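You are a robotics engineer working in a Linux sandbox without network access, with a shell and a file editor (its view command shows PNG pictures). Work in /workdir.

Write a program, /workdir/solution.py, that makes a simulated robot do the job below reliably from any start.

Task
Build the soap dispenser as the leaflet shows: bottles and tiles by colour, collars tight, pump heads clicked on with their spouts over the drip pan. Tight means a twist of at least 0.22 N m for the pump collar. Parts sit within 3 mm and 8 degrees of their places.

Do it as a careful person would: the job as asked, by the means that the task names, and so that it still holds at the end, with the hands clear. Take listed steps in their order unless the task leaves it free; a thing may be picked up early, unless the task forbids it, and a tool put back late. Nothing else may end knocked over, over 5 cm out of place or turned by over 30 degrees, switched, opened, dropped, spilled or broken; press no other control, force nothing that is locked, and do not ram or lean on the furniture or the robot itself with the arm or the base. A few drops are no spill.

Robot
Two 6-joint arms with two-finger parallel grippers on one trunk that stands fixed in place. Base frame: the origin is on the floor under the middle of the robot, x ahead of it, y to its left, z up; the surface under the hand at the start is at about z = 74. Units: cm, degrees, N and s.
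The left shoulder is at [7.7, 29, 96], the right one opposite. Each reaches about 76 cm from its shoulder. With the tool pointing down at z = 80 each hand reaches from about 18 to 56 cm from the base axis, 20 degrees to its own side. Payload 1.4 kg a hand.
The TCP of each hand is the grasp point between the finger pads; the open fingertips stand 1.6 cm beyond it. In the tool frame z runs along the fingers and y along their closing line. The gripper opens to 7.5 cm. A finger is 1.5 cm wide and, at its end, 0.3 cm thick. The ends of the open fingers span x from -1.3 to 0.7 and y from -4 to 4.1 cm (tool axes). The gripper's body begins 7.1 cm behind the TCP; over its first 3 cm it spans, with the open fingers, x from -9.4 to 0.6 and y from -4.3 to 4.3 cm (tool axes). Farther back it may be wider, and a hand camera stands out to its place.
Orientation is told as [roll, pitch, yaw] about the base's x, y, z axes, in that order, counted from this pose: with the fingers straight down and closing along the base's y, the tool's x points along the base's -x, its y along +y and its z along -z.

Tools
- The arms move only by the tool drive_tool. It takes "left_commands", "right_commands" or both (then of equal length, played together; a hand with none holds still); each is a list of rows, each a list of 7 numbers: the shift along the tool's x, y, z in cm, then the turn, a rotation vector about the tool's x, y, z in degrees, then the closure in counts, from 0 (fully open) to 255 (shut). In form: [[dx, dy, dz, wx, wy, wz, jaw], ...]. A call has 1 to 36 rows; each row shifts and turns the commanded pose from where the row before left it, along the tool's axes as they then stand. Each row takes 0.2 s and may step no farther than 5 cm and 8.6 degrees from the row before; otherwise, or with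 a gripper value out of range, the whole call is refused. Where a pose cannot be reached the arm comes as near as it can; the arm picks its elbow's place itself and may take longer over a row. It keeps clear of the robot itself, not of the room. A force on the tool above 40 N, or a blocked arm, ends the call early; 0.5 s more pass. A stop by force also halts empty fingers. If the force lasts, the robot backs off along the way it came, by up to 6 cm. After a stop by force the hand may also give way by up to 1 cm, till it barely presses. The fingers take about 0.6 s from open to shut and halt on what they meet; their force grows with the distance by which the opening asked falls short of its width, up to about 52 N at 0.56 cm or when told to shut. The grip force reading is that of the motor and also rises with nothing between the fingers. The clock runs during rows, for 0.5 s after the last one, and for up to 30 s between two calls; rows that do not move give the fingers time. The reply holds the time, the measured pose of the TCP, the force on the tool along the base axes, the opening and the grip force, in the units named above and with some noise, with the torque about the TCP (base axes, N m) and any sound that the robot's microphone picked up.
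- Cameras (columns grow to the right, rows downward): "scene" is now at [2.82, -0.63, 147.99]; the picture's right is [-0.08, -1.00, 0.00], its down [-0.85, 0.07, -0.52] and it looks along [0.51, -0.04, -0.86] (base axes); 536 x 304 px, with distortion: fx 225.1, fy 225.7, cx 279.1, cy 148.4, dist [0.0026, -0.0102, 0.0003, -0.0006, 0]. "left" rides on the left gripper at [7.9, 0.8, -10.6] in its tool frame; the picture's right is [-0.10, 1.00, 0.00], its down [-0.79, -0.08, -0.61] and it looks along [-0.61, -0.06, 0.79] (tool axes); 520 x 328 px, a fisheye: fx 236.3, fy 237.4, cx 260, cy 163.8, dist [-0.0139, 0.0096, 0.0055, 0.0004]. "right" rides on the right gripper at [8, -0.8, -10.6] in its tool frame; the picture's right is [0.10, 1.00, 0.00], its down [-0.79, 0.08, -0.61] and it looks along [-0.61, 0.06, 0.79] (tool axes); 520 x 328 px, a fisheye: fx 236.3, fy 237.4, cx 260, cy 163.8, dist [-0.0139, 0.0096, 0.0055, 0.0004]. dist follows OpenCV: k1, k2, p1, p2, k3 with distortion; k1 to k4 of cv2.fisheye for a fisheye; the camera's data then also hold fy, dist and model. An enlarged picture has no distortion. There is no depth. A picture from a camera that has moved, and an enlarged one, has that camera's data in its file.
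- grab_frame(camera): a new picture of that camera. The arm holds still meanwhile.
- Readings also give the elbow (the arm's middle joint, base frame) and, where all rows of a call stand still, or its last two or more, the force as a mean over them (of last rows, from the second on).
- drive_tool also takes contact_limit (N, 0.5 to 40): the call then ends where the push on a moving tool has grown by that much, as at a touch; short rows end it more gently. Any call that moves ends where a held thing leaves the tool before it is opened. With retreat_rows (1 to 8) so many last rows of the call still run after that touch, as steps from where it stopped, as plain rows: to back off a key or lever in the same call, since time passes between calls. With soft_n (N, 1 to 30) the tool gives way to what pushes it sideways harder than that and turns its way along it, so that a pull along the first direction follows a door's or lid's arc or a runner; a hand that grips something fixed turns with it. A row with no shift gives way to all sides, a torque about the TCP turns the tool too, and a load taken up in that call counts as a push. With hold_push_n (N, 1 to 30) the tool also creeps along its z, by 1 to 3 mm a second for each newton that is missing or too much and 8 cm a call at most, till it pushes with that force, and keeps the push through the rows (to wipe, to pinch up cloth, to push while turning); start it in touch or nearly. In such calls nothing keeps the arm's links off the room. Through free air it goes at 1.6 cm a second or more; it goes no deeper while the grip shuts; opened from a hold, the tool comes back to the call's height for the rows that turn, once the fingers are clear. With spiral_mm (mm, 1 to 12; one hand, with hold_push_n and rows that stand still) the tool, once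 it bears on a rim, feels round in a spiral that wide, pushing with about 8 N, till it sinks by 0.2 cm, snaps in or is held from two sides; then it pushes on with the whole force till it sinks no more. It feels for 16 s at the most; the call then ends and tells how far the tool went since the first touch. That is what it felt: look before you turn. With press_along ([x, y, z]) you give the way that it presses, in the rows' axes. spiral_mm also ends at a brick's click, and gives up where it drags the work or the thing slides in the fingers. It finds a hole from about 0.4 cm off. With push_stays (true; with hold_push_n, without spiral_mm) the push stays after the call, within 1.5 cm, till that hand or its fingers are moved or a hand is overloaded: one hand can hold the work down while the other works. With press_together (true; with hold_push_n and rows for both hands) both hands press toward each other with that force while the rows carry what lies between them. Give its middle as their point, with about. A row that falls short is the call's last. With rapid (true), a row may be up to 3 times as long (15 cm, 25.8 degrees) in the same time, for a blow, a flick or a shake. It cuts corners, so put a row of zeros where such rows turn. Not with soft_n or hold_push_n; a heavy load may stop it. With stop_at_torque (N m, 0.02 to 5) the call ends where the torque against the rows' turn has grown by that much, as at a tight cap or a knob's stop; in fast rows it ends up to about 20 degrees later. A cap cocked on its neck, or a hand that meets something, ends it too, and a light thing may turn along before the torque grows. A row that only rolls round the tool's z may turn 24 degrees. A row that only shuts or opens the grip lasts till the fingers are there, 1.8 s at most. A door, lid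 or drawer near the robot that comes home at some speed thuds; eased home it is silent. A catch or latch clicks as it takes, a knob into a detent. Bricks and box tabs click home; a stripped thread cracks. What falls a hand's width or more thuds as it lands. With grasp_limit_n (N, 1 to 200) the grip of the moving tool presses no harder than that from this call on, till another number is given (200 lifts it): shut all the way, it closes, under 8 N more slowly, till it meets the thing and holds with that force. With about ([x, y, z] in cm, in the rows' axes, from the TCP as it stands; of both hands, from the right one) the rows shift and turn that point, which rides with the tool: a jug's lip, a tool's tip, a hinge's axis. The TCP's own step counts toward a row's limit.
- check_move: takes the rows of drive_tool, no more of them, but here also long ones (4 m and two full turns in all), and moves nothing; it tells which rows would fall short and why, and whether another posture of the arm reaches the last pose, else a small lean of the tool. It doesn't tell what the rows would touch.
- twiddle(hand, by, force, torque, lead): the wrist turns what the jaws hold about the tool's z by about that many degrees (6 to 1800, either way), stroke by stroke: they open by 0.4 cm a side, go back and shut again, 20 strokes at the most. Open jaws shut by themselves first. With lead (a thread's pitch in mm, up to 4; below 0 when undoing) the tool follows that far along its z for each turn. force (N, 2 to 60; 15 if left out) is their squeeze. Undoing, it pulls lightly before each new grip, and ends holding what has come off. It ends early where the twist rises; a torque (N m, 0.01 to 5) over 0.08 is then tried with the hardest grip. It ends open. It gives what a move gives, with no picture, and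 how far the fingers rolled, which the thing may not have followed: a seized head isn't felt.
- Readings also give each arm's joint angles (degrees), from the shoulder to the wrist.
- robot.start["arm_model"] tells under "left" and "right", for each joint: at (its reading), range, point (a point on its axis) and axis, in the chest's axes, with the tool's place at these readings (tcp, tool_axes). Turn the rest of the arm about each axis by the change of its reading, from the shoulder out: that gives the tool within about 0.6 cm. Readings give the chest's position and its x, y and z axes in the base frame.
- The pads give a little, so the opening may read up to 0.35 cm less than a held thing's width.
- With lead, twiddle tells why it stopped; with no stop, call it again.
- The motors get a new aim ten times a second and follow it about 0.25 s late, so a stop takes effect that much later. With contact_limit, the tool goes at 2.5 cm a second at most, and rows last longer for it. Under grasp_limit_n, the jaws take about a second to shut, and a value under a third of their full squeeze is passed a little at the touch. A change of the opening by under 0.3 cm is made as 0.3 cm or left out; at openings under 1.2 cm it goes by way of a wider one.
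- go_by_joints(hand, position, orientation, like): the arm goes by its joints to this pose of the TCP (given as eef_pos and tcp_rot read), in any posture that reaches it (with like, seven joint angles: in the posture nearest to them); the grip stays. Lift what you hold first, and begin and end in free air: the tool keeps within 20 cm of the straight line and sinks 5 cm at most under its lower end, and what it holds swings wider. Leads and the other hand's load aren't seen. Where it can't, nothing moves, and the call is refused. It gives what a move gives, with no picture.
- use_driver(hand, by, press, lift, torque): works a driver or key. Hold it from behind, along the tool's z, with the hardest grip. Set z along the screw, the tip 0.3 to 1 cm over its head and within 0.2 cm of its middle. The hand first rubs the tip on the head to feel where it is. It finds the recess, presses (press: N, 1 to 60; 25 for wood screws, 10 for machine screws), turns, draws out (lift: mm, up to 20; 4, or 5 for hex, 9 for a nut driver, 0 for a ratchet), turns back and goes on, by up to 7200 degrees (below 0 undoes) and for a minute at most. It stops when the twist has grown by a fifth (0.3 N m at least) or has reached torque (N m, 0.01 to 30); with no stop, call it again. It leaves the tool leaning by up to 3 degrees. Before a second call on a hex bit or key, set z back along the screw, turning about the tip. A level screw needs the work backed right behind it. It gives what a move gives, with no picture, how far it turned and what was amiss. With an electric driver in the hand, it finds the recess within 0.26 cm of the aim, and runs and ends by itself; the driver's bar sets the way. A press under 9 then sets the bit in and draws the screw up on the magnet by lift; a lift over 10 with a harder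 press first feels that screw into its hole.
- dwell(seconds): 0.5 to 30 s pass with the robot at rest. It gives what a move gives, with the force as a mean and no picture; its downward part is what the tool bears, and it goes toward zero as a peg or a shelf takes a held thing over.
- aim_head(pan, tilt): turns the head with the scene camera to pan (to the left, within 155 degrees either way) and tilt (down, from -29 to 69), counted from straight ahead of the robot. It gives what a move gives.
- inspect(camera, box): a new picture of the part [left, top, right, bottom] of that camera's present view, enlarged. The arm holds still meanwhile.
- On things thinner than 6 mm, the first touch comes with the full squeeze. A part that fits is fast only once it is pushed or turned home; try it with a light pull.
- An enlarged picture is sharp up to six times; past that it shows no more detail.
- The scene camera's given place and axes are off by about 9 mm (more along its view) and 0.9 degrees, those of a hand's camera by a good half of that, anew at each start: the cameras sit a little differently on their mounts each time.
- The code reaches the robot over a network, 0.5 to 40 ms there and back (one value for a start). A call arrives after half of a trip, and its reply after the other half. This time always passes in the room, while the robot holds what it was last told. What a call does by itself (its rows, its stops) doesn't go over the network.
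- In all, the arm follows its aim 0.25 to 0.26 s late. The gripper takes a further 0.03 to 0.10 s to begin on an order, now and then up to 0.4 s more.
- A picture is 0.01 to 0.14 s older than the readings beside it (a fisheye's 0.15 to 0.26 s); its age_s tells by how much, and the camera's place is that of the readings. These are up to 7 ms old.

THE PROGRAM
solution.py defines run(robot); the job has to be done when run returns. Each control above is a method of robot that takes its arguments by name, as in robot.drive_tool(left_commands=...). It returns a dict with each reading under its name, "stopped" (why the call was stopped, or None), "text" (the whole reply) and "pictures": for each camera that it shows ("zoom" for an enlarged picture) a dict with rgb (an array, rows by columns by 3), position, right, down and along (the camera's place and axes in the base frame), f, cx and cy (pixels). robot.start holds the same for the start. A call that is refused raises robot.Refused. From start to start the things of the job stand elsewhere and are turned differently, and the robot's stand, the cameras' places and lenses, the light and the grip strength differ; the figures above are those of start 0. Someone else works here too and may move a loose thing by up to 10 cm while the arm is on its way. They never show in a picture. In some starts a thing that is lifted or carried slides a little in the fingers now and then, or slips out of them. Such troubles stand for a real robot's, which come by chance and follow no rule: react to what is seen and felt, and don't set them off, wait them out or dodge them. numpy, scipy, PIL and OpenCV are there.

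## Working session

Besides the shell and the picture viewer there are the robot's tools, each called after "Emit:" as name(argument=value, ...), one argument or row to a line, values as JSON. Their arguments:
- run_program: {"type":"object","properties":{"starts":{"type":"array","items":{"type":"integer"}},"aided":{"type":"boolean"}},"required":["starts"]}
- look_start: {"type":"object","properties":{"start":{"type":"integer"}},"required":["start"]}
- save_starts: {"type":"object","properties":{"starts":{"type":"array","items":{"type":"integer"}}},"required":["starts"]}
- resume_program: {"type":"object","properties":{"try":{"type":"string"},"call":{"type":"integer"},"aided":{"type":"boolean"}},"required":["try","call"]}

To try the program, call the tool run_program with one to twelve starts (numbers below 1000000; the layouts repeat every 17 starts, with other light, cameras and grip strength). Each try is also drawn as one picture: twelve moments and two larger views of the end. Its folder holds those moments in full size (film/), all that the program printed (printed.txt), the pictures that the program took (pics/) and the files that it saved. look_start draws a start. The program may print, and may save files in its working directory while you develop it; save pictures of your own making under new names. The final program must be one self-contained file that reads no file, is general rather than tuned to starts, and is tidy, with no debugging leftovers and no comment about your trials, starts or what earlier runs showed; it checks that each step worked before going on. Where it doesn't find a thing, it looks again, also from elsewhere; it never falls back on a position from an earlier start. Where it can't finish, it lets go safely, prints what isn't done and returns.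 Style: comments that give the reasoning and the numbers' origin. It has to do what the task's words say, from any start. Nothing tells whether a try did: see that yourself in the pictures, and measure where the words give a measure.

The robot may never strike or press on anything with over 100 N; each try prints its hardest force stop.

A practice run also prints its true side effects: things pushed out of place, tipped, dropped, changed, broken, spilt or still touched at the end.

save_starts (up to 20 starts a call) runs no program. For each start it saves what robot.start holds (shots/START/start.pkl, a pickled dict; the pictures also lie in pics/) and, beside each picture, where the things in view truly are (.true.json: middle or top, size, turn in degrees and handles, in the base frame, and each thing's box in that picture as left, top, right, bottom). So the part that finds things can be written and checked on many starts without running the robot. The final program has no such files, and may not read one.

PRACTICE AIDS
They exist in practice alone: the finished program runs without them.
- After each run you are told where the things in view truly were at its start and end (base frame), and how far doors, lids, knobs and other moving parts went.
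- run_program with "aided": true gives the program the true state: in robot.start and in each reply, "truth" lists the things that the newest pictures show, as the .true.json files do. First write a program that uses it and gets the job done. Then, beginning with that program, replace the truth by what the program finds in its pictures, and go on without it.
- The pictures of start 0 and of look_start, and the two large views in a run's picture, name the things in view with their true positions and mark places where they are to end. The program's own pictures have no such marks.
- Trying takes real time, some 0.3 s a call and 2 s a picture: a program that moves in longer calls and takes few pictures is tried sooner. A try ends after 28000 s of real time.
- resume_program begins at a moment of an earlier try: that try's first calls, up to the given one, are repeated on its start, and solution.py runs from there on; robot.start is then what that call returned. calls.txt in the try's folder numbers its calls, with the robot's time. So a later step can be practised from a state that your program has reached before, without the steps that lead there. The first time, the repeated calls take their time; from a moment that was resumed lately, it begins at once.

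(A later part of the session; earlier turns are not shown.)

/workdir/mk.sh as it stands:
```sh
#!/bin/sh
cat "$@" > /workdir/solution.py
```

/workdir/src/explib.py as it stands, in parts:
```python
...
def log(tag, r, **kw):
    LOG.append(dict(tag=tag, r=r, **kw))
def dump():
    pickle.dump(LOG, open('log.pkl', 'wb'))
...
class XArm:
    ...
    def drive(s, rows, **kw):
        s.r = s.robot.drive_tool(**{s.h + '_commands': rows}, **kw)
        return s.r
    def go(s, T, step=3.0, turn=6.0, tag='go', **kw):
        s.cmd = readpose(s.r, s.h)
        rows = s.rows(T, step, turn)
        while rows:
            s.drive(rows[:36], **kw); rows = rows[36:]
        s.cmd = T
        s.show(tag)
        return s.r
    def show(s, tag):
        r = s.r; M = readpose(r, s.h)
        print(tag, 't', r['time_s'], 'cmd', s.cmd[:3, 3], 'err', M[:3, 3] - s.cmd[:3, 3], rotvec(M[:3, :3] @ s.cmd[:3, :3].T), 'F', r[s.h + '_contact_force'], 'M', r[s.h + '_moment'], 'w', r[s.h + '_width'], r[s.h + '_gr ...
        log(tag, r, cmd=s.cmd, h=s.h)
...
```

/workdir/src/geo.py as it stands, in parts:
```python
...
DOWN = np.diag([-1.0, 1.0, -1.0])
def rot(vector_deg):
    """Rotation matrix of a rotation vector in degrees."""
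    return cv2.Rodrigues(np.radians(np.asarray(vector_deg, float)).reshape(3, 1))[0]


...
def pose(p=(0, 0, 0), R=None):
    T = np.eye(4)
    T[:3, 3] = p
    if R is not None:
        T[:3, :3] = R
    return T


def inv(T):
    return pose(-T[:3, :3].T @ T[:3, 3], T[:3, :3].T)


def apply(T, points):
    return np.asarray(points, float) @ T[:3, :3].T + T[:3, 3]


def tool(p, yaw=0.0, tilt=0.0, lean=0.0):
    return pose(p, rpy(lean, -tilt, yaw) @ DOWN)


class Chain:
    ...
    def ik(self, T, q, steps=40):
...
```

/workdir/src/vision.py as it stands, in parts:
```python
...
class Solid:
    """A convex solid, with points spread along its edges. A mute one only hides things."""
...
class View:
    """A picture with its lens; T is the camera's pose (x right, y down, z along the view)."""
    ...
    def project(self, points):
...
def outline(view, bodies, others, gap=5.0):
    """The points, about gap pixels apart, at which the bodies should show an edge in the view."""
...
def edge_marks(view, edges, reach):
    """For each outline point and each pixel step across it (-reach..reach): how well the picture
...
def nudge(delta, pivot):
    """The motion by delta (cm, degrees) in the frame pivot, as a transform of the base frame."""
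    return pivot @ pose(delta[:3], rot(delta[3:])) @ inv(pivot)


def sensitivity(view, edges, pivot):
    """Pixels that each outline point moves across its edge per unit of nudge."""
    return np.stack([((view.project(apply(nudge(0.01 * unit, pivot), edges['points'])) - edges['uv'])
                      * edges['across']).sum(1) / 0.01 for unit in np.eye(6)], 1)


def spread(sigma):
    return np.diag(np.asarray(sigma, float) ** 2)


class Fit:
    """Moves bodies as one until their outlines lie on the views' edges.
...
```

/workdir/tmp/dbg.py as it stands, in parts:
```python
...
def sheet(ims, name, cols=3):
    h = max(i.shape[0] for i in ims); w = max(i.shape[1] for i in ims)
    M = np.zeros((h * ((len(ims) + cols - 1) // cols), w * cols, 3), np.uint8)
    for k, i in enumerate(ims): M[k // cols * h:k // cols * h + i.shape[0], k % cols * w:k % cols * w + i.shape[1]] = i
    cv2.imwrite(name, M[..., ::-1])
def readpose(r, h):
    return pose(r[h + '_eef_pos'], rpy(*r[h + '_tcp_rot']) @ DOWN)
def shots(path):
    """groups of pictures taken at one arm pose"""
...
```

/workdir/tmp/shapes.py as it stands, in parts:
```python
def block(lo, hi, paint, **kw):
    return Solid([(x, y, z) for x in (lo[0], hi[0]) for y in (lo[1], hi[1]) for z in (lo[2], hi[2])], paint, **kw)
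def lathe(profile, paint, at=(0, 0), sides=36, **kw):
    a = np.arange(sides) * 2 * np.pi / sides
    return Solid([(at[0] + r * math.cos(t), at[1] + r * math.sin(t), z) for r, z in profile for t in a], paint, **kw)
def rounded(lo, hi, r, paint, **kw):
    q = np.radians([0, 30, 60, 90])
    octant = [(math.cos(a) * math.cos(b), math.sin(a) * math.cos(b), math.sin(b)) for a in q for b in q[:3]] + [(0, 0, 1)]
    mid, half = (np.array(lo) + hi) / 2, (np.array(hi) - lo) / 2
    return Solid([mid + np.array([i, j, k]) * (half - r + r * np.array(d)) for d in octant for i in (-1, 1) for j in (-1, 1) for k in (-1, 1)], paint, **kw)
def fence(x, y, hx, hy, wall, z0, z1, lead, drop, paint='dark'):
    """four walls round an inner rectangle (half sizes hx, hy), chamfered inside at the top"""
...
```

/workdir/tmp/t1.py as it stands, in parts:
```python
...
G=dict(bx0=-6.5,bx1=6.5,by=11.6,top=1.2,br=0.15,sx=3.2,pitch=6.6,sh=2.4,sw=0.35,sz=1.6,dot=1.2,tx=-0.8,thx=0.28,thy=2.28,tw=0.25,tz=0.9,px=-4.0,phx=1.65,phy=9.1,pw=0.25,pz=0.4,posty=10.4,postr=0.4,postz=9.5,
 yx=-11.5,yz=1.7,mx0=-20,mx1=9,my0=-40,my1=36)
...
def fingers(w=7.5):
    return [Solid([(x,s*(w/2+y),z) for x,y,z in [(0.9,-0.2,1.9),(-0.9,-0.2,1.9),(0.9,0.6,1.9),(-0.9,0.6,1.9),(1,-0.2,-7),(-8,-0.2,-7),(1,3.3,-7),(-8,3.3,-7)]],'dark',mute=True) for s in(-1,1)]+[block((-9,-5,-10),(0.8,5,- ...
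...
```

View /workdir/tmp/a.png

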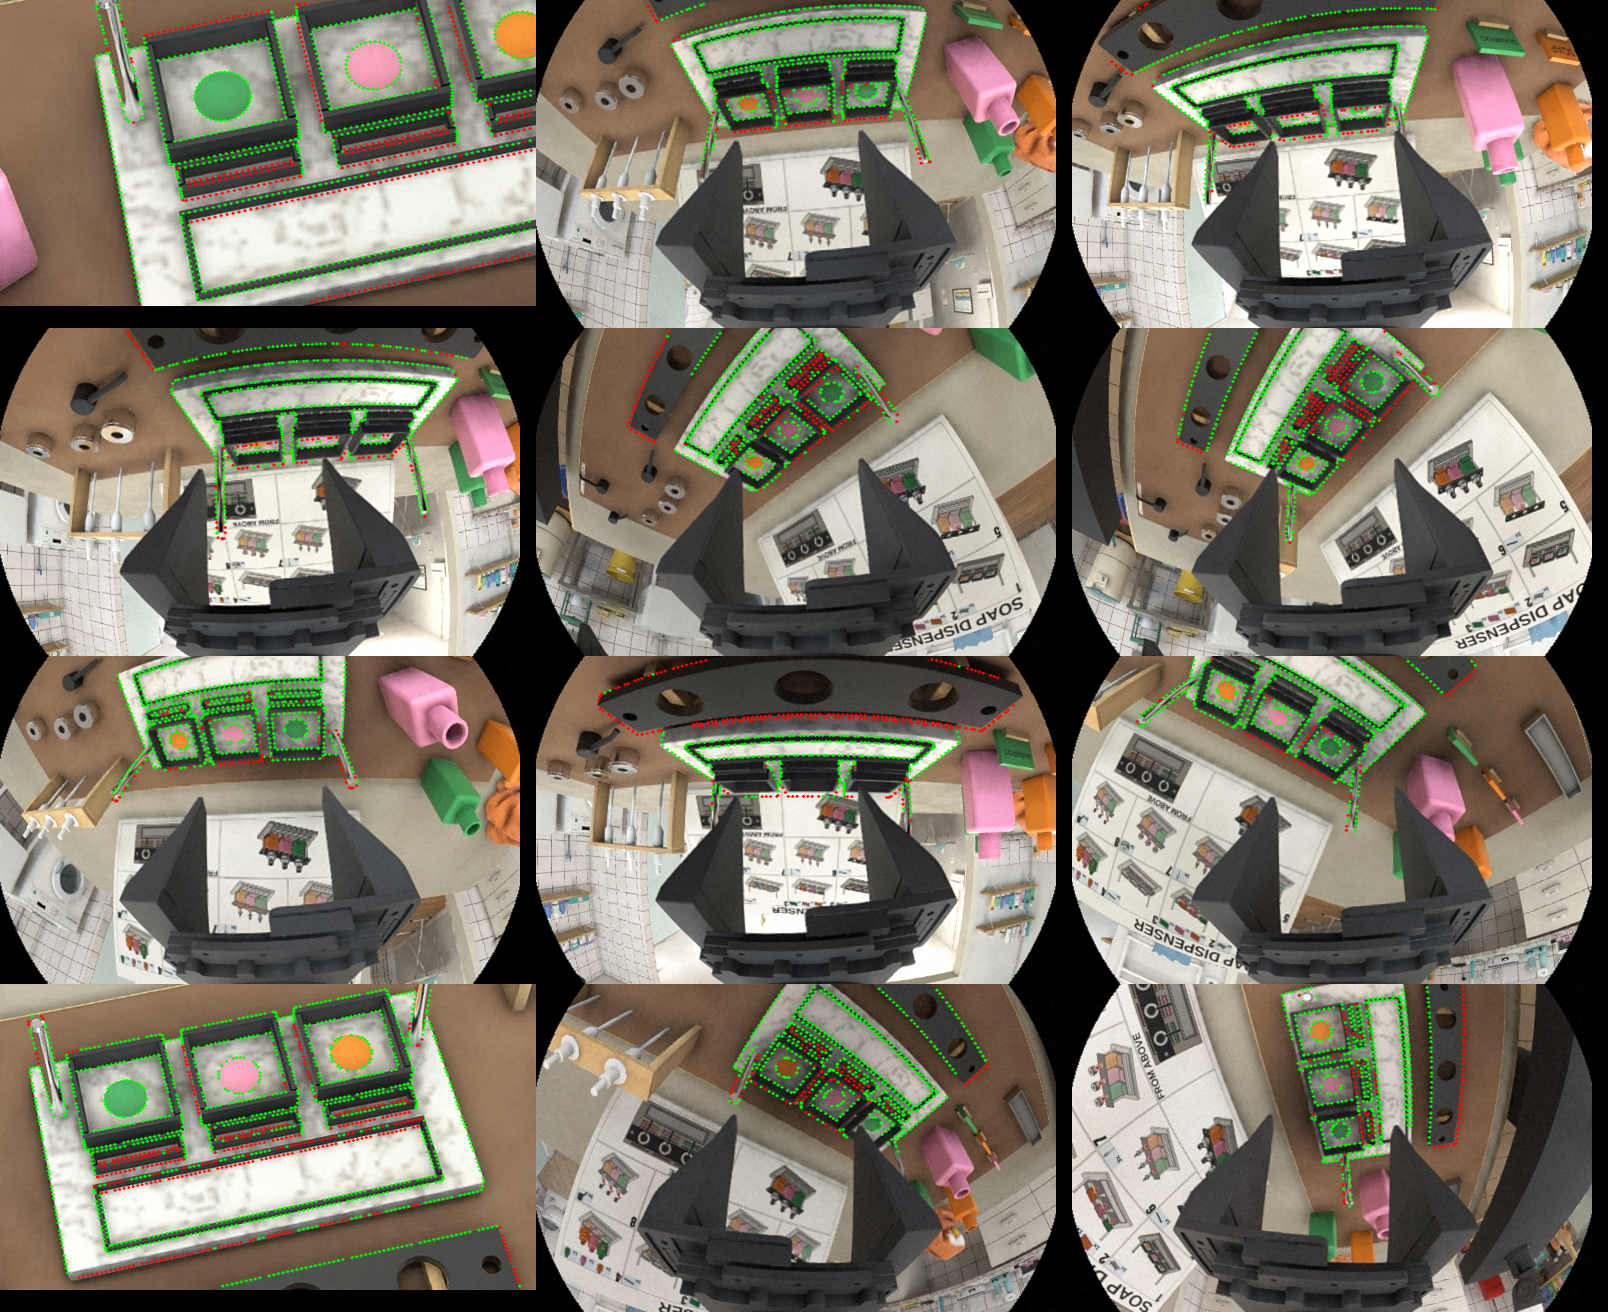

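```bash
cd /workdir
cat > tmp/ba.py <<'E'
import time
def adjust(G, free, build, groups, iters=6, reach=6, prior_sd=0.3, verbose=True, wid=None):
    """groups: dict(views, D (world correction applied to bodies), others(fn of group), pivot). build(G)->bodies"""
    for it in range(iters):
        B = build(G)
        dB = []
        for k in free:
            g = dict(G); g[k] += 1e-3
            dB.append(build(g, corners_only=True))
        nf = len(free); n = nf + 6 * len(groups)
        H = np.zeros((n, n)); b = np.zeros(n); tot = 0; sq = 0; cnt = 0
        R = max(4, int(reach * (1 - it / iters)) + 2)
        for gi, g in enumerate(groups):
            moved = [(s, g['D'] @ T) for s, T in B]
            for v in g['views']:
                e = outline(v, moved, g['others'], gap=4)
                if len(e['uv']) < 5: continue
                J = np.zeros((len(e['uv']), n))
                J[:, nf + 6 * gi:nf + 6 * gi + 6] = sensitivity(v, e, g['pivot'])
                keys = e['body'] * 1000 + e['source'][:, 0]
                for key in np.unique(keys):
                    sel = np.nonzero(keys == key)[0]; bi, si = divmod(key, 1000)
                    s = B[bi][0][si]; idx = e['source'][sel, 1]
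                    for k in range(nf):
                        c2, T2 = dB[k][bi][0][si], dB[k][bi][1]
                        if np.array_equal(c2, s.corners) and np.array_equal(T2, B[bi][1]): continue
                        a, c = c2[s.ends[0][idx]], c2[s.ends[1][idx]]
                        P = apply(g['D'] @ T2, a + s.share[idx, None] * (c - a))
                        J[sel, k] = ((v.project(P) - e['uv'][sel]) * e['across'][sel]).sum(1) / 1e-3
                marks, off = edge_marks(v, e, R)
                w_ = (wid or max(0.8, R / 3.5))
                lik = marks / (1 + (off / (1.5 * w_)) ** 2) ** 2
                p = lik.argmax(1); r = off[np.arange(len(p)), p]; w = lik[np.arange(len(p)), p]
                H += (J.T * w) @ J; b += (J.T * w) @ r; tot += w.sum(); sq += (w * r * r).sum(); cnt += len(w)
        lam = np.r_[np.full(nf, 1 / prior_sd ** 2), np.tile([1, 1, 1, .1, .1, .1], len(groups))]
        C = np.linalg.inv(H + np.diag(lam)); d = C @ b
        for k, x in zip(free, d): G[k] += float(x)
        for gi, g in enumerate(groups): g['D'] = nudge(d[nf + 6 * gi:nf + 6 * gi + 6], g['pivot']) @ g['D']
        if verbose: print(it, 'w', round(tot / cnt, 3), 'rms', round(math.sqrt(sq / tot), 3), 'step', np.abs(d[:nf]).max().round(3) if nf else '')
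    if verbose: print(' '.join(f'{k}={G[k]:.3f}({3*math.sqrt(C[i,i]):.2f})' for i, k in enumerate(free)))
    return G
class CornersOnly:
    def __enter__(s):
        global Solid; s.S = Solid; Solid = lambda c, *a, **k: np.asarray(c, float)
    def __exit__(s, *a):
        global Solid; Solid = s.S
def wrap(f):
    def build(g, corners_only=False):
        if corners_only:
            with CornersOnly(): return f(g)
        return f(g)
    return build
def overlay(v, bodies, others, scale=1):
    e = outline(v, bodies, others, gap=4)
    im = cv2.resize(v.rgb, None, fx=scale, fy=scale, interpolation=cv2.INTER_CUBIC)
    if len(e['uv']):
        m, o = edge_marks(v, e, 4); found = (m * (np.abs(o) < 1.2)).max(1) > 0.2
        for u, f in zip(e['uv'], found):
            cv2.circle(im, tuple(np.rint(((u + 0.5) * scale - 0.5) * 16).astype(int)), 12, (0, 255, 0) if f else (255, 0, 0), -1, cv2.LINE_AA, 4)
    return im
E
cat > tmp/t2.py <<'E'
__name__='x'
exec(open('tmp/t1.py').read()); exec(open('tmp/ba.py').read())
G.update(yw=2.1,kx=0,ky=0,sl=0.2,tl=0.12,pl=0.1,
 bh=8.2,brr=0.35,nr=1.2,nh=0.85,bw=2.3,
 fl=9.9,ft=0.15,fr=1.2,s1r=0.55,s1z=11.5,s2r=0.35,s2z=12.9,ibr=0.75,ibz=6.8,icz=5.8,itr=0.22,iz=0.8,
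 rw=1.5,rt=0.6,ry=8.7,rl=0.8,cr=1.7,ctr=1.6,cz=1.8,chr=0.62,hr=1.15,hz=1.9,hc=0.1,spz=1.35,spr=0.3,spl=4.5,spe=5.2,spez=0.95,
 hb=1.5,hbz=0.5,hbw=0.5,hbg=0.3,pnw=0.2,pnz=1.5,mx0=-21.0,mx1=9.5,my0=-34,my1=37)
def kit2(g):
    t=g['top']
    S=[rounded((g['bx0'],-g['by'],0),(g['bx1'],g['by'],t),g['br'],'marble')]
    S+=fence(g['px'],0,g['phx'],g['phy'],g['pw'],t,t+g['pz'],g['pl'],0.15)
    for k,c in zip((1,0,-1),('green','pink','orange')):
        y=k*g['pitch']
        S+=fence(g['sx'],y,g['sh'],g['sh'],g['sw'],t,t+g['sz'],g['sl'],0.3)
        S+=fence(g['tx'],y,g['thx'],g['thy'],g['tw'],t,t+g['tz'],g['tl'],0.2)
        S.append(lathe([(g['dot'],t-0.01),(g['dot'],t+0.01)],c,(g['sx'],y)))
    for k in (1,-1):
        S.append(lathe([(g['postr'],t),(g['postr'],t+g['postz']-0.15),(g['postr']-0.15,t+g['postz'])],'chrome',(g['sx'],k*g['posty'])))
    return S
def rod(a,b,r,paint):
    a,b=np.array(a,float),np.array(b,float); d=(b-a)/np.linalg.norm(b-a); u=np.cross(d,[0,1,0]); u/=np.linalg.norm(u); w=np.cross(d,u)
    return Solid([p+r*(math.cos(t)*u+math.sin(t)*w) for p in (a,b) for t in np.arange(16)*np.pi/8],paint)
def bottle(g,c): return [rounded((-g['bw'],-g['bw'],0),(g['bw'],g['bw'],g['bh']),g['brr'],c),lathe([(g['nr'],g['bh']),(g['nr'],10.6)],c)]
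def insert(g): return [lathe([(0.08,0),(g['itr'],0.3),(g['itr'],g['icz'])],'white',sides=16),lathe([(g['itr'],g['icz']),(g['ibr'],g['ibz']),(g['ibr'],g['fl'])],'white'),lathe([(g['fr'],g['fl']),(g['fr'],g['fl']+g['ft'])],'white'),lathe([(g['s1r'],g['fl']+g['ft']),(g['s1r'],g['s1z'])],'white'),lathe([(g['s2r'],g['s1z']),(g['s2r'],g['s2z']-0.1),(g['s2r']-0.1,g['s2z'])],'white')]
def collar(g): return [lathe([(g['cr'],0),(g['cr'],g['cz']),(g['ctr'],2.0)],'chrome'),lathe([(g['chr'],2.0),(g['chr'],2.01)],'other')]
def head(g): return [lathe([(g['hr'],0),(g['hr'],g['hz']-g['hc']),(g['hr']-g['hc'],g['hz'])],'dark'),rod((-1,0,g['spz']),(-g['spl'],0,g['spz']),g['spr'],'dark'),rod((-g['spl'],0,g['spz']),(-g['spe'],0,g['spez']),g['spr'],'dark')]
truth=[l for l in pickle.load(open('runs/004_start10/log.pkl','rb')) if l['tag']=='start'][0]['r']['truth']
for i,t in enumerate(truth):
    G[f'x{i}'],G[f'y{i}'],G[f'a{i}']=t['centre'][0],t['centre'][1],t['yaw']+90
    if 'head' in t['name']:
        a=math.radians(t['yaw']+90); G[f'x{i}']+=2.1*math.cos(a); G[f'y{i}']+=2.1*math.sin(a)
@wrap
def build(g):
    B=[(kit2(g),pose((39.5+g['kx'],-10+g['ky'],74.9))),([block((g['mx0'],g['my0'],-0.9),(g['mx1'],g['my1'],0),'mat')],pose((39.5,-10,74.9))),([block((-40,-70,-2),(50,70,0),'table',mute=True)],pose((60,-10,74)))]
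    zt=g['iz']+g['fl']
    B.append(([block((-g['rw'],-g['ry']-g['rl'],zt-g['rt']),(g['rw'],g['ry']+g['rl'],zt),'wood')]+[block((-g['rw'],s*(g['ry']+g['rl']/2)-g['rl']/2,0),(g['rw'],s*(g['ry']+g['rl']/2)+g['rl']/2,zt-g['rt']),'wood') for s in(-1,1)],pose((45.5,-36,74.9))))
    for i,t in enumerate(truth):
        n=t['name']; T=pose((g[f'x{i}'],g[f'y{i}'],74.9),rot([0,0,g[f'a{i}']])); c=n.split()[0]
        if 'bottle' in n: S=bottle(g,c)
        elif 'tile' in n: S=[block((-.25,-2.2,0),(.25,2.2,3),c)]+[block((s*(g['hbg']+g['hbw']/2)-g['hbw']/2,-g['hb'],0),(s*(g['hbg']+g['hbw']/2)+g['hbw']/2,g['hb'],g['hbz']),'wood') for s in(-1,1)]
        elif 'insert' in n: S=insert(g); T=pose((0,0,g['iz']))@T
        elif 'yoke' in n: S=[block((-g['yw'],-11.4,g['yz']-0.8),(g['yw'],11.4,g['yz']),'dark')]
        elif 'pan' in n: S=[block((-1.6,-9,0),(1.6,9,g['pnz']),'steel')]
        elif 'collar' in n: S=collar(g)
        else: S=head(g)
        B.append((S,T))
    return B
B=build(G); F=fingers(); groups=[]
for run in ('003','004'):
    for s in shots(f'runs/{run}_start10/log.pkl'):
        views=[View(p) for p in s['pics']]
        if s['cam']=='scene':
            if len(views)<3: continue
            T=B[0][1]; others=[]; fit=Fit(views[1:],B,[],T,spread([1.2,1.2,1.2,1,1,1]))
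        else:
            T=readpose(s['r'],s['cam']); others=[(F,T)]
            if T[2,3]>100: continue
            fit=Fit(views[:1],B,others,T,spread([.6,.6,.6,3,3,3]))
        print(run,s['cam'],T[:3,3],fit.delta,round(fit.support,2),fit.count)
        if fit.support>0.4: groups.append(dict(views=views,D=fit.motion,others=others,pivot=T))
pickle.dump((G,[g['D'] for g in groups]),open('tmp/G0.pkl','wb'))
sheet([overlay(groups[k]['views'][j],[(s,groups[k]['D']@T) for s,T in B],groups[k]['others']) for k,j in ((9,0),(9,2),(9,4),(10,1),(10,2),(12,1),(12,2),(-4,1),(-3,2))],'tmp/a.png')
E
python3 tmp/t2.py
```

```text
003 scene [ 39.5 -10.   74.9] [ 0.63  0.65 -0.03  0.19  0.44  0.87] 0.66 1925
003 left [ 36.13 -10.09  88.25] [ 0.04  0.38 -0.29 -1.47  2.62 -1.85] 0.82 823
003 left [34.08 -5.02 84.28] [ 0.11  0.86  0.04 -0.54  0.82 -1.84] 0.73 673
003 left [ 33.77 -15.    84.18] [-0.1   0.42 -0.17 -1.37  1.64 -1.48] 0.75 664
003 left [39.   -4.86 90.2 ] [ 0.61  0.63 -0.44  0.68  2.45 -1.74] 0.72 561
003 left [38.94 -6.17 90.34] [ 0.58  0.62 -0.38  2.21  3.2  -2.1 ] 0.69 544
003 left [41.68 -5.14 90.36] [-0.01  0.6  -0.65 -0.78  2.74 -2.9 ] 0.8 805
003 left [32.36 -9.94 81.79] [-0.11  0.54  0.19 -0.97  1.37 -1.87] 0.65 482
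003 left [37.86 -3.43 89.79] [-0.63  0.46 -0.27 -2.16  2.39 -2.47] 0.77 562
004 scene [ 39.5 -10.   74.9] [ 0.83  0.66 -0.33  0.29 -0.2   0.87] 0.6 2283
004 right [ 39.97 -36.23  87.88] [ 0.05 -0.38  0.27 -1.84 -6.35 -0.72] 0.5 255
004 right [ 40.05 -35.92  94.12] [-0.21 -0.12 -0.89 -0.63 -0.68 -0.06] 0.66 356
004 right [ 35.96 -31.95  81.24] [ 0.07 -0.03  0.1  -1.44 -1.43 -0.15] 0.66 412
004 right [ 35.98 -32.17  83.85] [ 0.19 -0.04 -0.17 -1.04  0.11 -0.22] 0.74 507
004 right [ 24.43 -38.59  81.01] [ 0.15 -0.52 -0.85  0.88 -2.22 -1.  ] 0.27 125
004 right [ 24.53 -38.51  81.01] [ 0.68 -0.34  0.71 -1.68 -4.24  0.33] 0.2 94
004 right [ 40.04 -16.04  89.92] [-0.19  0.4   0.04 -1.6  -1.94 -0.22] 0.76 691
004 right [ 42.04 -11.96  91.97] [-0.47  0.22 -0.1  -0.47 -1.4  -0.7 ] 0.78 536
004 right [ 34.99 -16.82  82.13] [-0.06 -0.05  0.17  0.5  -2.1  -1.03] 0.71 451
004 left [29.11 14.83 82.51] [ 0.4   0.51  0.54 -0.07  1.71 -1.78] 0.77 429
004 left [35.94 15.2  90.97] [ 0.18  0.54 -0.04  0.48  3.74 -2.16] 0.82 541
004 left [26.21 20.07 83.85] [ 0.79  0.23  0.22  2.37  1.11 -2.39] 0.67 296
004 left [40.21 -3.91 92.05] [ 0.37  0.42 -0.2   0.04  2.94 -1.74] 0.8 695
```

View /workdir/tmp/a.png

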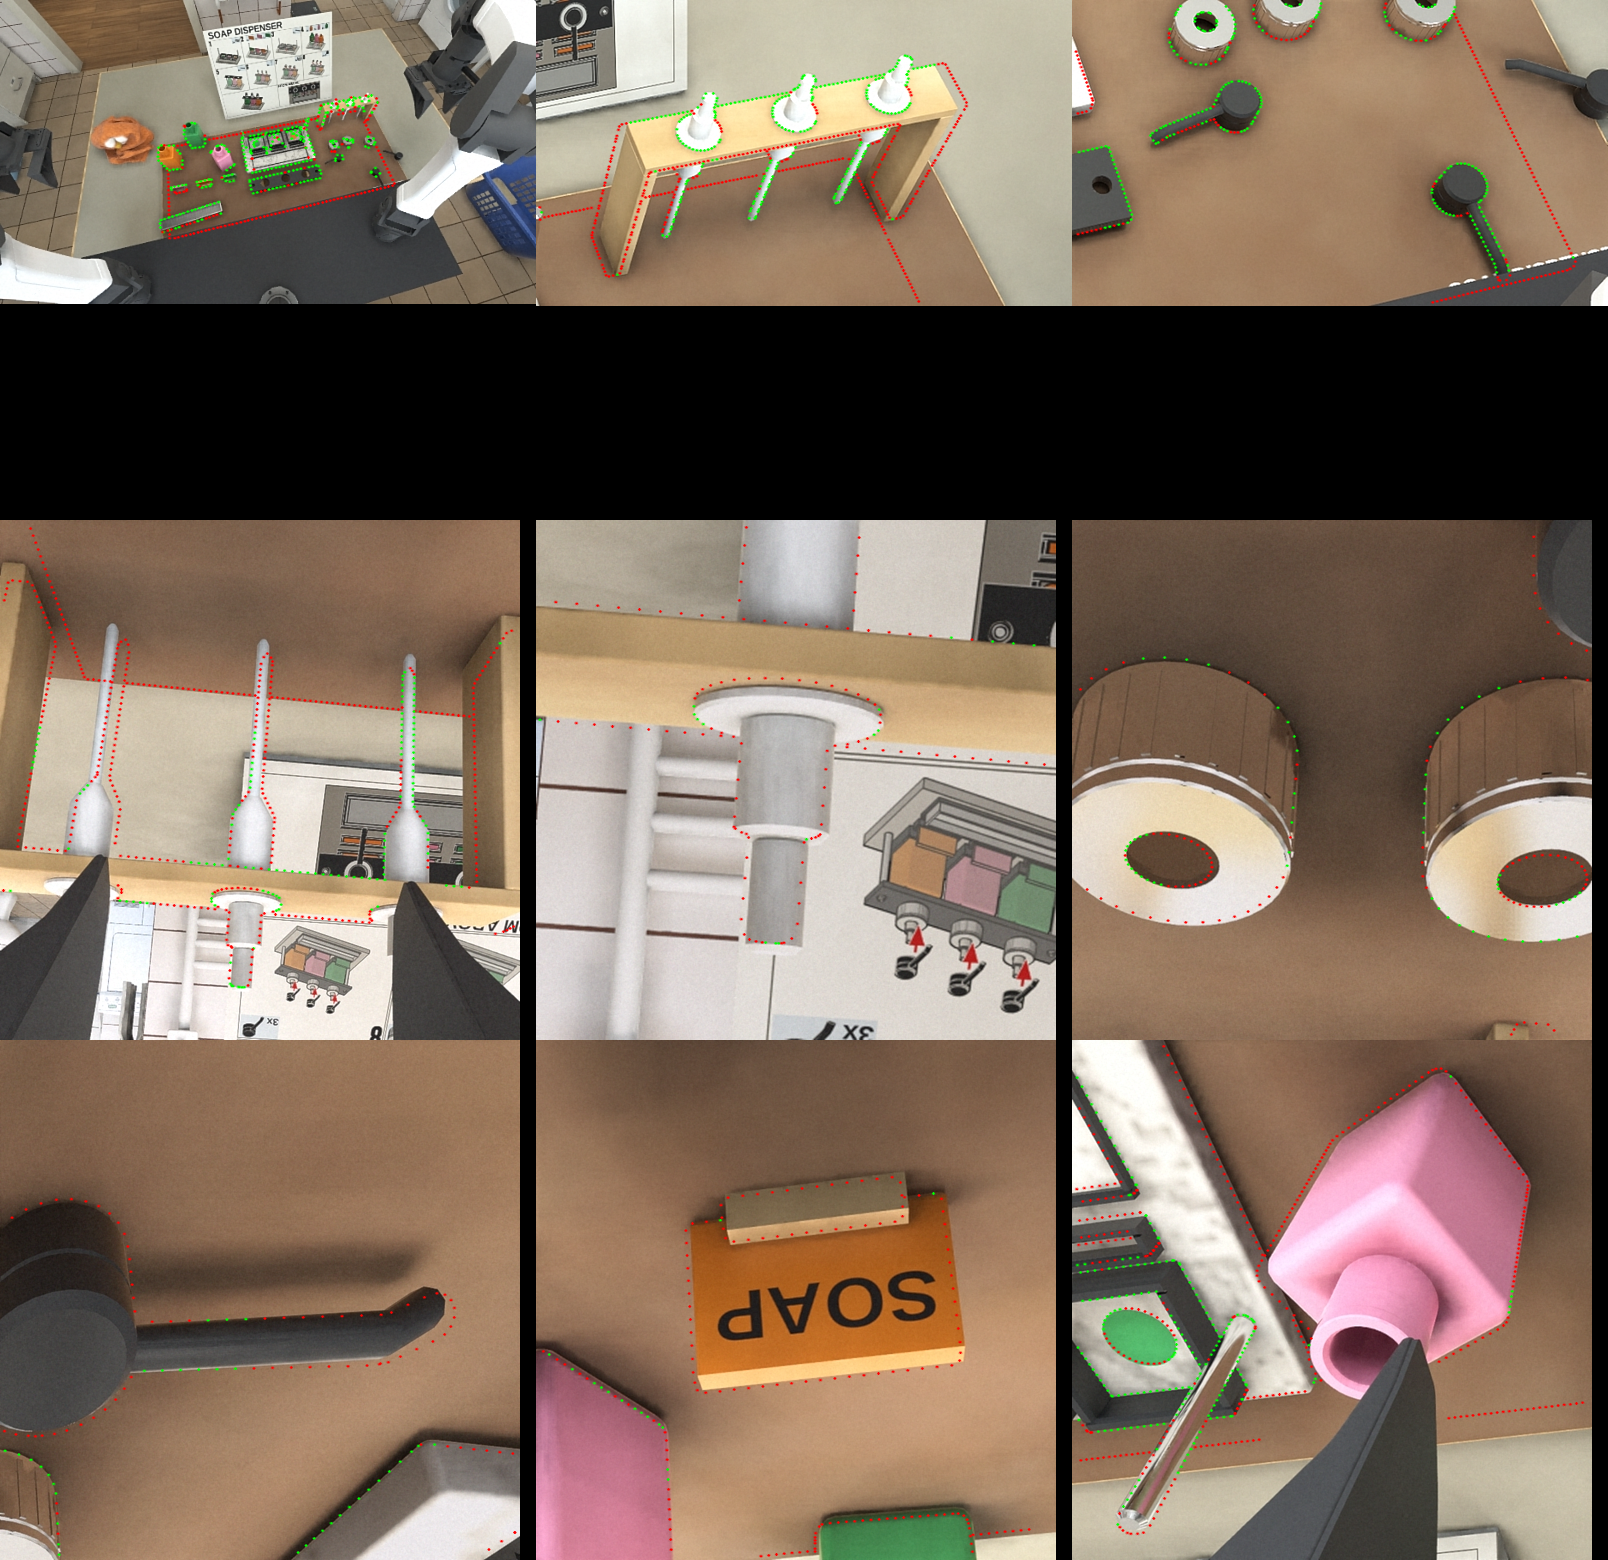

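```bash
cd /workdir; cat > tmp/t3.py <<'E'
src=open('tmp/t2.py').read()
src=src.replace("B=build(G); F=","G.update(mx1=8.3,my0=-37.8,my1=36,ry=8.2,mx0=-21.5,postz=9.2,hbz=0.65,spe=5.1,spez=1.0)\nB=build(G); F=").split("pickle.dump((G")[0].replace("print(run","(run")
exec(src)
base='bx0 bx1 by top br sx pitch sh sw sz dot tx thx thy tw tz px phx phy pw pz posty postr postz yw yz sl'.split()
parts='bh brr nr bw fl ft fr s1r s1z s2r s2z ibr ibz icz itr iz rw rt ry rl cr ctr cz chr hr hz hc spz spr spl spe spez hb hbz hbw hbg mx1 my0 my1 mx0'.split()
loc=[f'{c}{i}' for i,t in enumerate(truth) for c in 'xya' if any(k in t['name'] for k in('bottle','pan','head')) or (c!='a' and 'collar' in t['name'])]
adjust(G,[],build,groups,iters=3,reach=10)
adjust(G,base+parts+loc+['kx'],build,groups,iters=9,reach=12,prior_sd=0.05)
pickle.dump((G,[g['D'] for g in groups]),open('tmp/G1.pkl','wb'))
B=build(G)
sheet([overlay(groups[k]['views'][j],[(s,groups[k]['D']@T) for s,T in B],groups[k]['others']) for k,j in ((10,1),(10,2),(12,1),(12,2),(-4,1),(-3,2))],'tmp/a.png')
E
time python3 tmp/t3.py
```

```text
0 w 0.668 rms 1.472 step 
1 w 0.612 rms 1.156 step 
2 w 0.512 rms 0.906 step 

0 w 0.707 rms 1.485 step 0.942
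1 w 0.757 rms 0.977 step 0.951
2 w 0.78 rms 0.887 step 0.426
3 w 0.801 rms 0.705 step 0.09
4 w 0.786 rms 0.624 step 0.168
5 w 0.776 rms 0.584 step 0.146
6 w 0.761 rms 0.549 step 0.136
7 w 0.708 rms 0.461 step 0.08
8 w 0.709 rms 0.458 step 0.106
bx0=-6.594(0.06) bx1=6.467(0.06) by=11.627(0.01) top=1.509(0.01) br=0.331(0.02) sx=3.118(0.06) pitch=6.602(0.00) sh=2.353(0.00) sw=0.406(0.01) sz=1.384(0.01) dot=1.196(0.00) tx=-0.690(0.06) thx=0.294(0.01) thy=2.251(0.01) tw=0.304(0.01) tz=0.806(0.02) px=-3.991(0.06) phx=1.676(0.00) phy=9.081(0.01) pw=0.298(0.01) pz=0.366(0.01) posty=10.421(0.01) postr=0.383(0.00) postz=9.202(0.02) yw=2.107(0.01) yz=1.571(0.02) sl=0.125(0.01) bh=7.914(0.03) brr=0.444(0.03) nr=1.221(0.02) bw=2.285(0.01) fl=9.830(0.04) ft=0.186(0.02) fr=1.165(0.01) s1r=0.601(0.01) s1z=11.392(0.05) s2r=0.354(0.01) s2z=12.819(0.04) ibr=0.752(0.01) ibz=7.061(0.06) icz=6.099(0.07) itr=0.209(0.01) iz=0.704(0.04) rw=1.560(0.01) rt=0.617(0.01) ry=8.224(0.01) rl=0.756(0.02) cr=1.643(0.01) ctr=1.637(0.01) cz=1.978(0.13) chr=0.661(0.01) hr=1.147(0.03) hz=1.707(0.03) hc=0.007(0.03) spz=1.305(0.03) spr=0.285(0.01) spl=4.521(0.06) spe=5.186(0.03) spez=0.814(0.04) hb=1.499(0.01) hbz=0.694(0.03) hbw=0.396(0.02) hbg=0.416(0.02) mx1=10.691(0.02) my0=-38.684(0.03) my1=37.720(0.14) mx0=-21.760(0.03) x0=48.866(0.04) y0=16.380(0.02) a0=-3.934(0.15) x3=38.293(0.01) y3=8.307(0.01) a3=24.060(0.13) x6=42.274(0.02) y6=24.465(0.02) a6=176.032(0.15) x10=23.100(0.02) y10=20.016(0.04) a10=5.079(0.09) x11=35.957(0.02) y11=-28.970(0.02) x12=31.095(0.02) y12=-29.273(0.02) a12=-80.752(0.13) x13=36.349(0.02) y13=-34.234(0.02) x14=23.582(0.04) y14=-39.148(0.03) a14=1.923(0.15) x15=34.533(0.03) y15=-41.603(0.04) kx=-0.091(0.06)
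real	0m35.961s
user	1m7.522s
sys	0m0.779s
```

View /workdir/tmp/a.png

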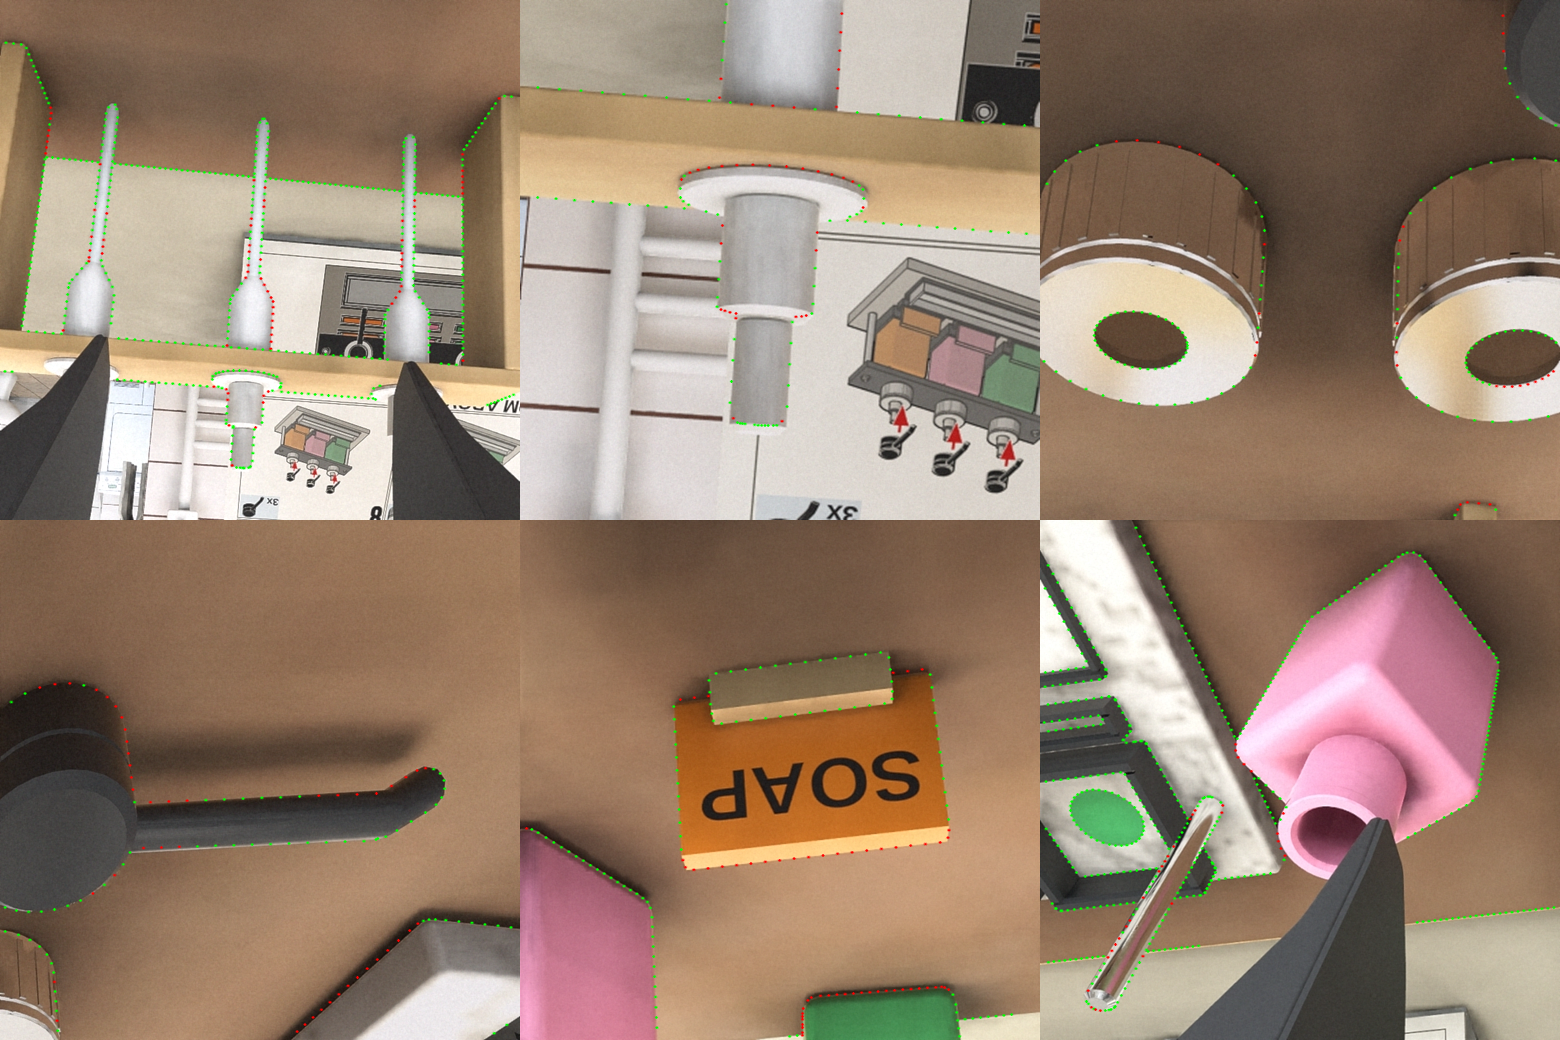

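```bash
cd /workdir; cat > tmp/e3.py <<'E'
def run(robot):
    s = robot.start
    log('start', s)
    L, R = XArm(robot, 'left'), XArm(robot, 'right')
    chest = pose(s['chest position'], np.array(s['chest axes']).T)
    Y = np.array(truth(robot.start, 'yoke')[0]['centre'])
    rng = np.random.default_rng(int(Y[0] + Y[1] + s['left_eef_pos'][0]))
    L.go(tool((30, 45, 100), 0, 0)); R.go(tool((28, -48, 100), 0, 0))
    for A, sg in ((L, 1), (R, -1)):
        ch = Chain(s['arm_model'][A.h], chest)
        A.go(tool((38, sg * 20, 100), 0, 20))
        n = 0
        while n < 24:
            p = Y + [rng.uniform(0, 15), sg * rng.uniform(-8, 14), rng.uniform(15, 20)]
            T = tool(p, -sg * rng.uniform(-25, 80), rng.uniform(0, 40), rng.uniform(-8, 8))
            q, m = ch.ik(T, ch.at, 80)
            if m > 0.05 or q[2] < 20 or q[2] > 135 or (q - ch.range[:, 0]).min() < 4 or (ch.range[:, 1] - q).min() < 4: continue
            if apply(T, [7.9, 0, -10.6])[2] < 92: continue
            A.go(T); n += 1
            log('hand', robot.grab_frame(camera=A.h), cam=A.h)
            if n % 4 == 0:   # same pose from the other side: play in the joints
                d = rng.normal(size=3); d /= np.linalg.norm(d)
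                for k in (1, -1):
                    A.go(tool(p + k * d * 1.5) @ pose(R=DOWN @ rot(k * 4 * d[::-1]) @ T[:3, :3])); A.go(T)
                    log('hand', robot.grab_frame(camera=A.h), cam=A.h)
        A.go(tool((40, sg * 20, 98), 0, 20))
        for jaw in (0, 80, 160, 220, 255):
            A.jaw = jaw; A.drive([[0,0,0,0,0,0,jaw]]*2); A.show('jaw')
            log('fing', robot.inspect(camera=A.h, box=[180,100,340,260]), cam=A.h)
        A.jaw = 0
        A.go(tool((30, sg * 46, 100), 0, 0))
    dump()
E
./mk.sh src/geo.py src/explib.py tmp/e3.py
cat > tmp/t4.py <<'E'
import sys
src=open('tmp/t3.py').read().split("adjust(G,[]")[0].replace("exec(src)","exec(src.replace('B=build(G); F=','PIXEL_ORIGIN=%s;B=build(G); F='))"%sys.argv[1])
exec(src)
G1,Ds=pickle.load(open('tmp/G1.pkl','rb')); G.update(G1)
for g,D in zip(groups,Ds): g['D']=D
adjust(G,[],build,groups,iters=3,reach=4)
adjust(G,base+parts+loc+['kx','pl','tl','pnz'],build,groups,iters=4,reach=3,prior_sd=0.05)
pickle.dump((G,[g['D'] for g in groups]),open('tmp/G2%s.pkl'%sys.argv[1],'wb'))
E
export OMP_NUM_THREADS=1; python3 tmp/t4.py 0 | cut -c1-60 & python3 tmp/t4.py -0.5 >tmp/o.txt; wait; cat tmp/o.txt
```

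```text
0 w 0.762 rms 0.542 step 
1 w 0.71 rms 0.458 step 
2 w 0.711 rms 0.456 step 

0 w 0.741 rms 0.502 step 0.103
1 w 0.71 rms 0.456 step 0.065
2 w 0.711 rms 0.455 step 0.11
3 w 0.71 rms 0.455 step 0.086
bx0=-6.593(0.06) bx1=6.465(0.06) by=11.626(0.01) top=1.508(0
0 w 0.729 rms 0.663 step 
1 w 0.722 rms 0.431 step 
2 w 0.724 rms 0.426 step 

0 w 0.752 rms 0.469 step 0.114
1 w 0.725 rms 0.424 step 0.072
2 w 0.726 rms 0.422 step 0.122
3 w 0.727 rms 0.421 step 0.11
bx0=-6.594(0.06) bx1=6.464(0.06) by=11.627(0.01) top=1.509(0.01) br=0.331(0.02) sx=3.116(0.06) pitch=6.602(0.00) sh=2.353(0.00) sw=0.406(0.01) sz=1.382(0.01) dot=1.196(0.00) tx=-0.691(0.06) thx=0.297(0.01) thy=2.255(0.01) tw=0.299(0.01) tz=0.792(0.02) px=-3.991(0.06) phx=1.676(0.00) phy=9.081(0.01) pw=0.296(0.01) pz=0.369(0.01) posty=10.417(0.01) postr=0.385(0.00) postz=9.201(0.02) yw=2.102(0.01) yz=1.573(0.02) sl=0.124(0.01) bh=7.915(0.03) brr=0.443(0.03) nr=1.221(0.02) bw=2.286(0.01) fl=9.829(0.04) ft=0.189(0.02) fr=1.162(0.01) s1r=0.600(0.01) s1z=11.397(0.05) s2r=0.351(0.01) s2z=12.816(0.04) ibr=0.752(0.01) ibz=7.063(0.06) icz=6.102(0.06) itr=0.211(0.01) iz=0.696(0.04) rw=1.561(0.01) rt=0.613(0.01) ry=8.223(0.01) rl=0.757(0.02) cr=1.645(0.01) ctr=1.633(0.01) cz=1.948(0.10) chr=0.660(0.01) hr=1.149(0.03) hz=1.701(0.03) hc=0.009(0.03) spz=1.303(0.03) spr=0.284(0.01) spl=4.525(0.06) spe=5.183(0.03) spez=0.808(0.04) hb=1.500(0.01) hbz=0.684(0.03) hbw=0.403(0.03) hbg=0.417(0.03) mx1=10.687(0.02) my0=-38.688(0.03) my1=38.136(0.11) mx0=-21.740(0.03) x0=48.866(0.04) y0=16.380(0.02) a0=-3.936(0.15) x3=38.290(0.01) y3=8.305(0.01) a3=24.051(0.13) x6=42.275(0.02) y6=24.469(0.02) a6=176.040(0.15) x10=23.121(0.02) y10=19.991(0.03) a10=5.073(0.08) x11=35.949(0.02) y11=-28.981(0.01) x12=31.094(0.02) y12=-29.276(0.02) a12=-80.750(0.13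) x13=36.338(0.02) y13=-34.245(0.02) x14=23.583(0.04) y14=-39.150(0.04) a14=1.890(0.15) x15=34.544(0.03) y15=-41.610(0.03) kx=-0.097(0.06) pl=0.102(0.02) tl=0.080(0.02) pnz=1.468(0.04)
```

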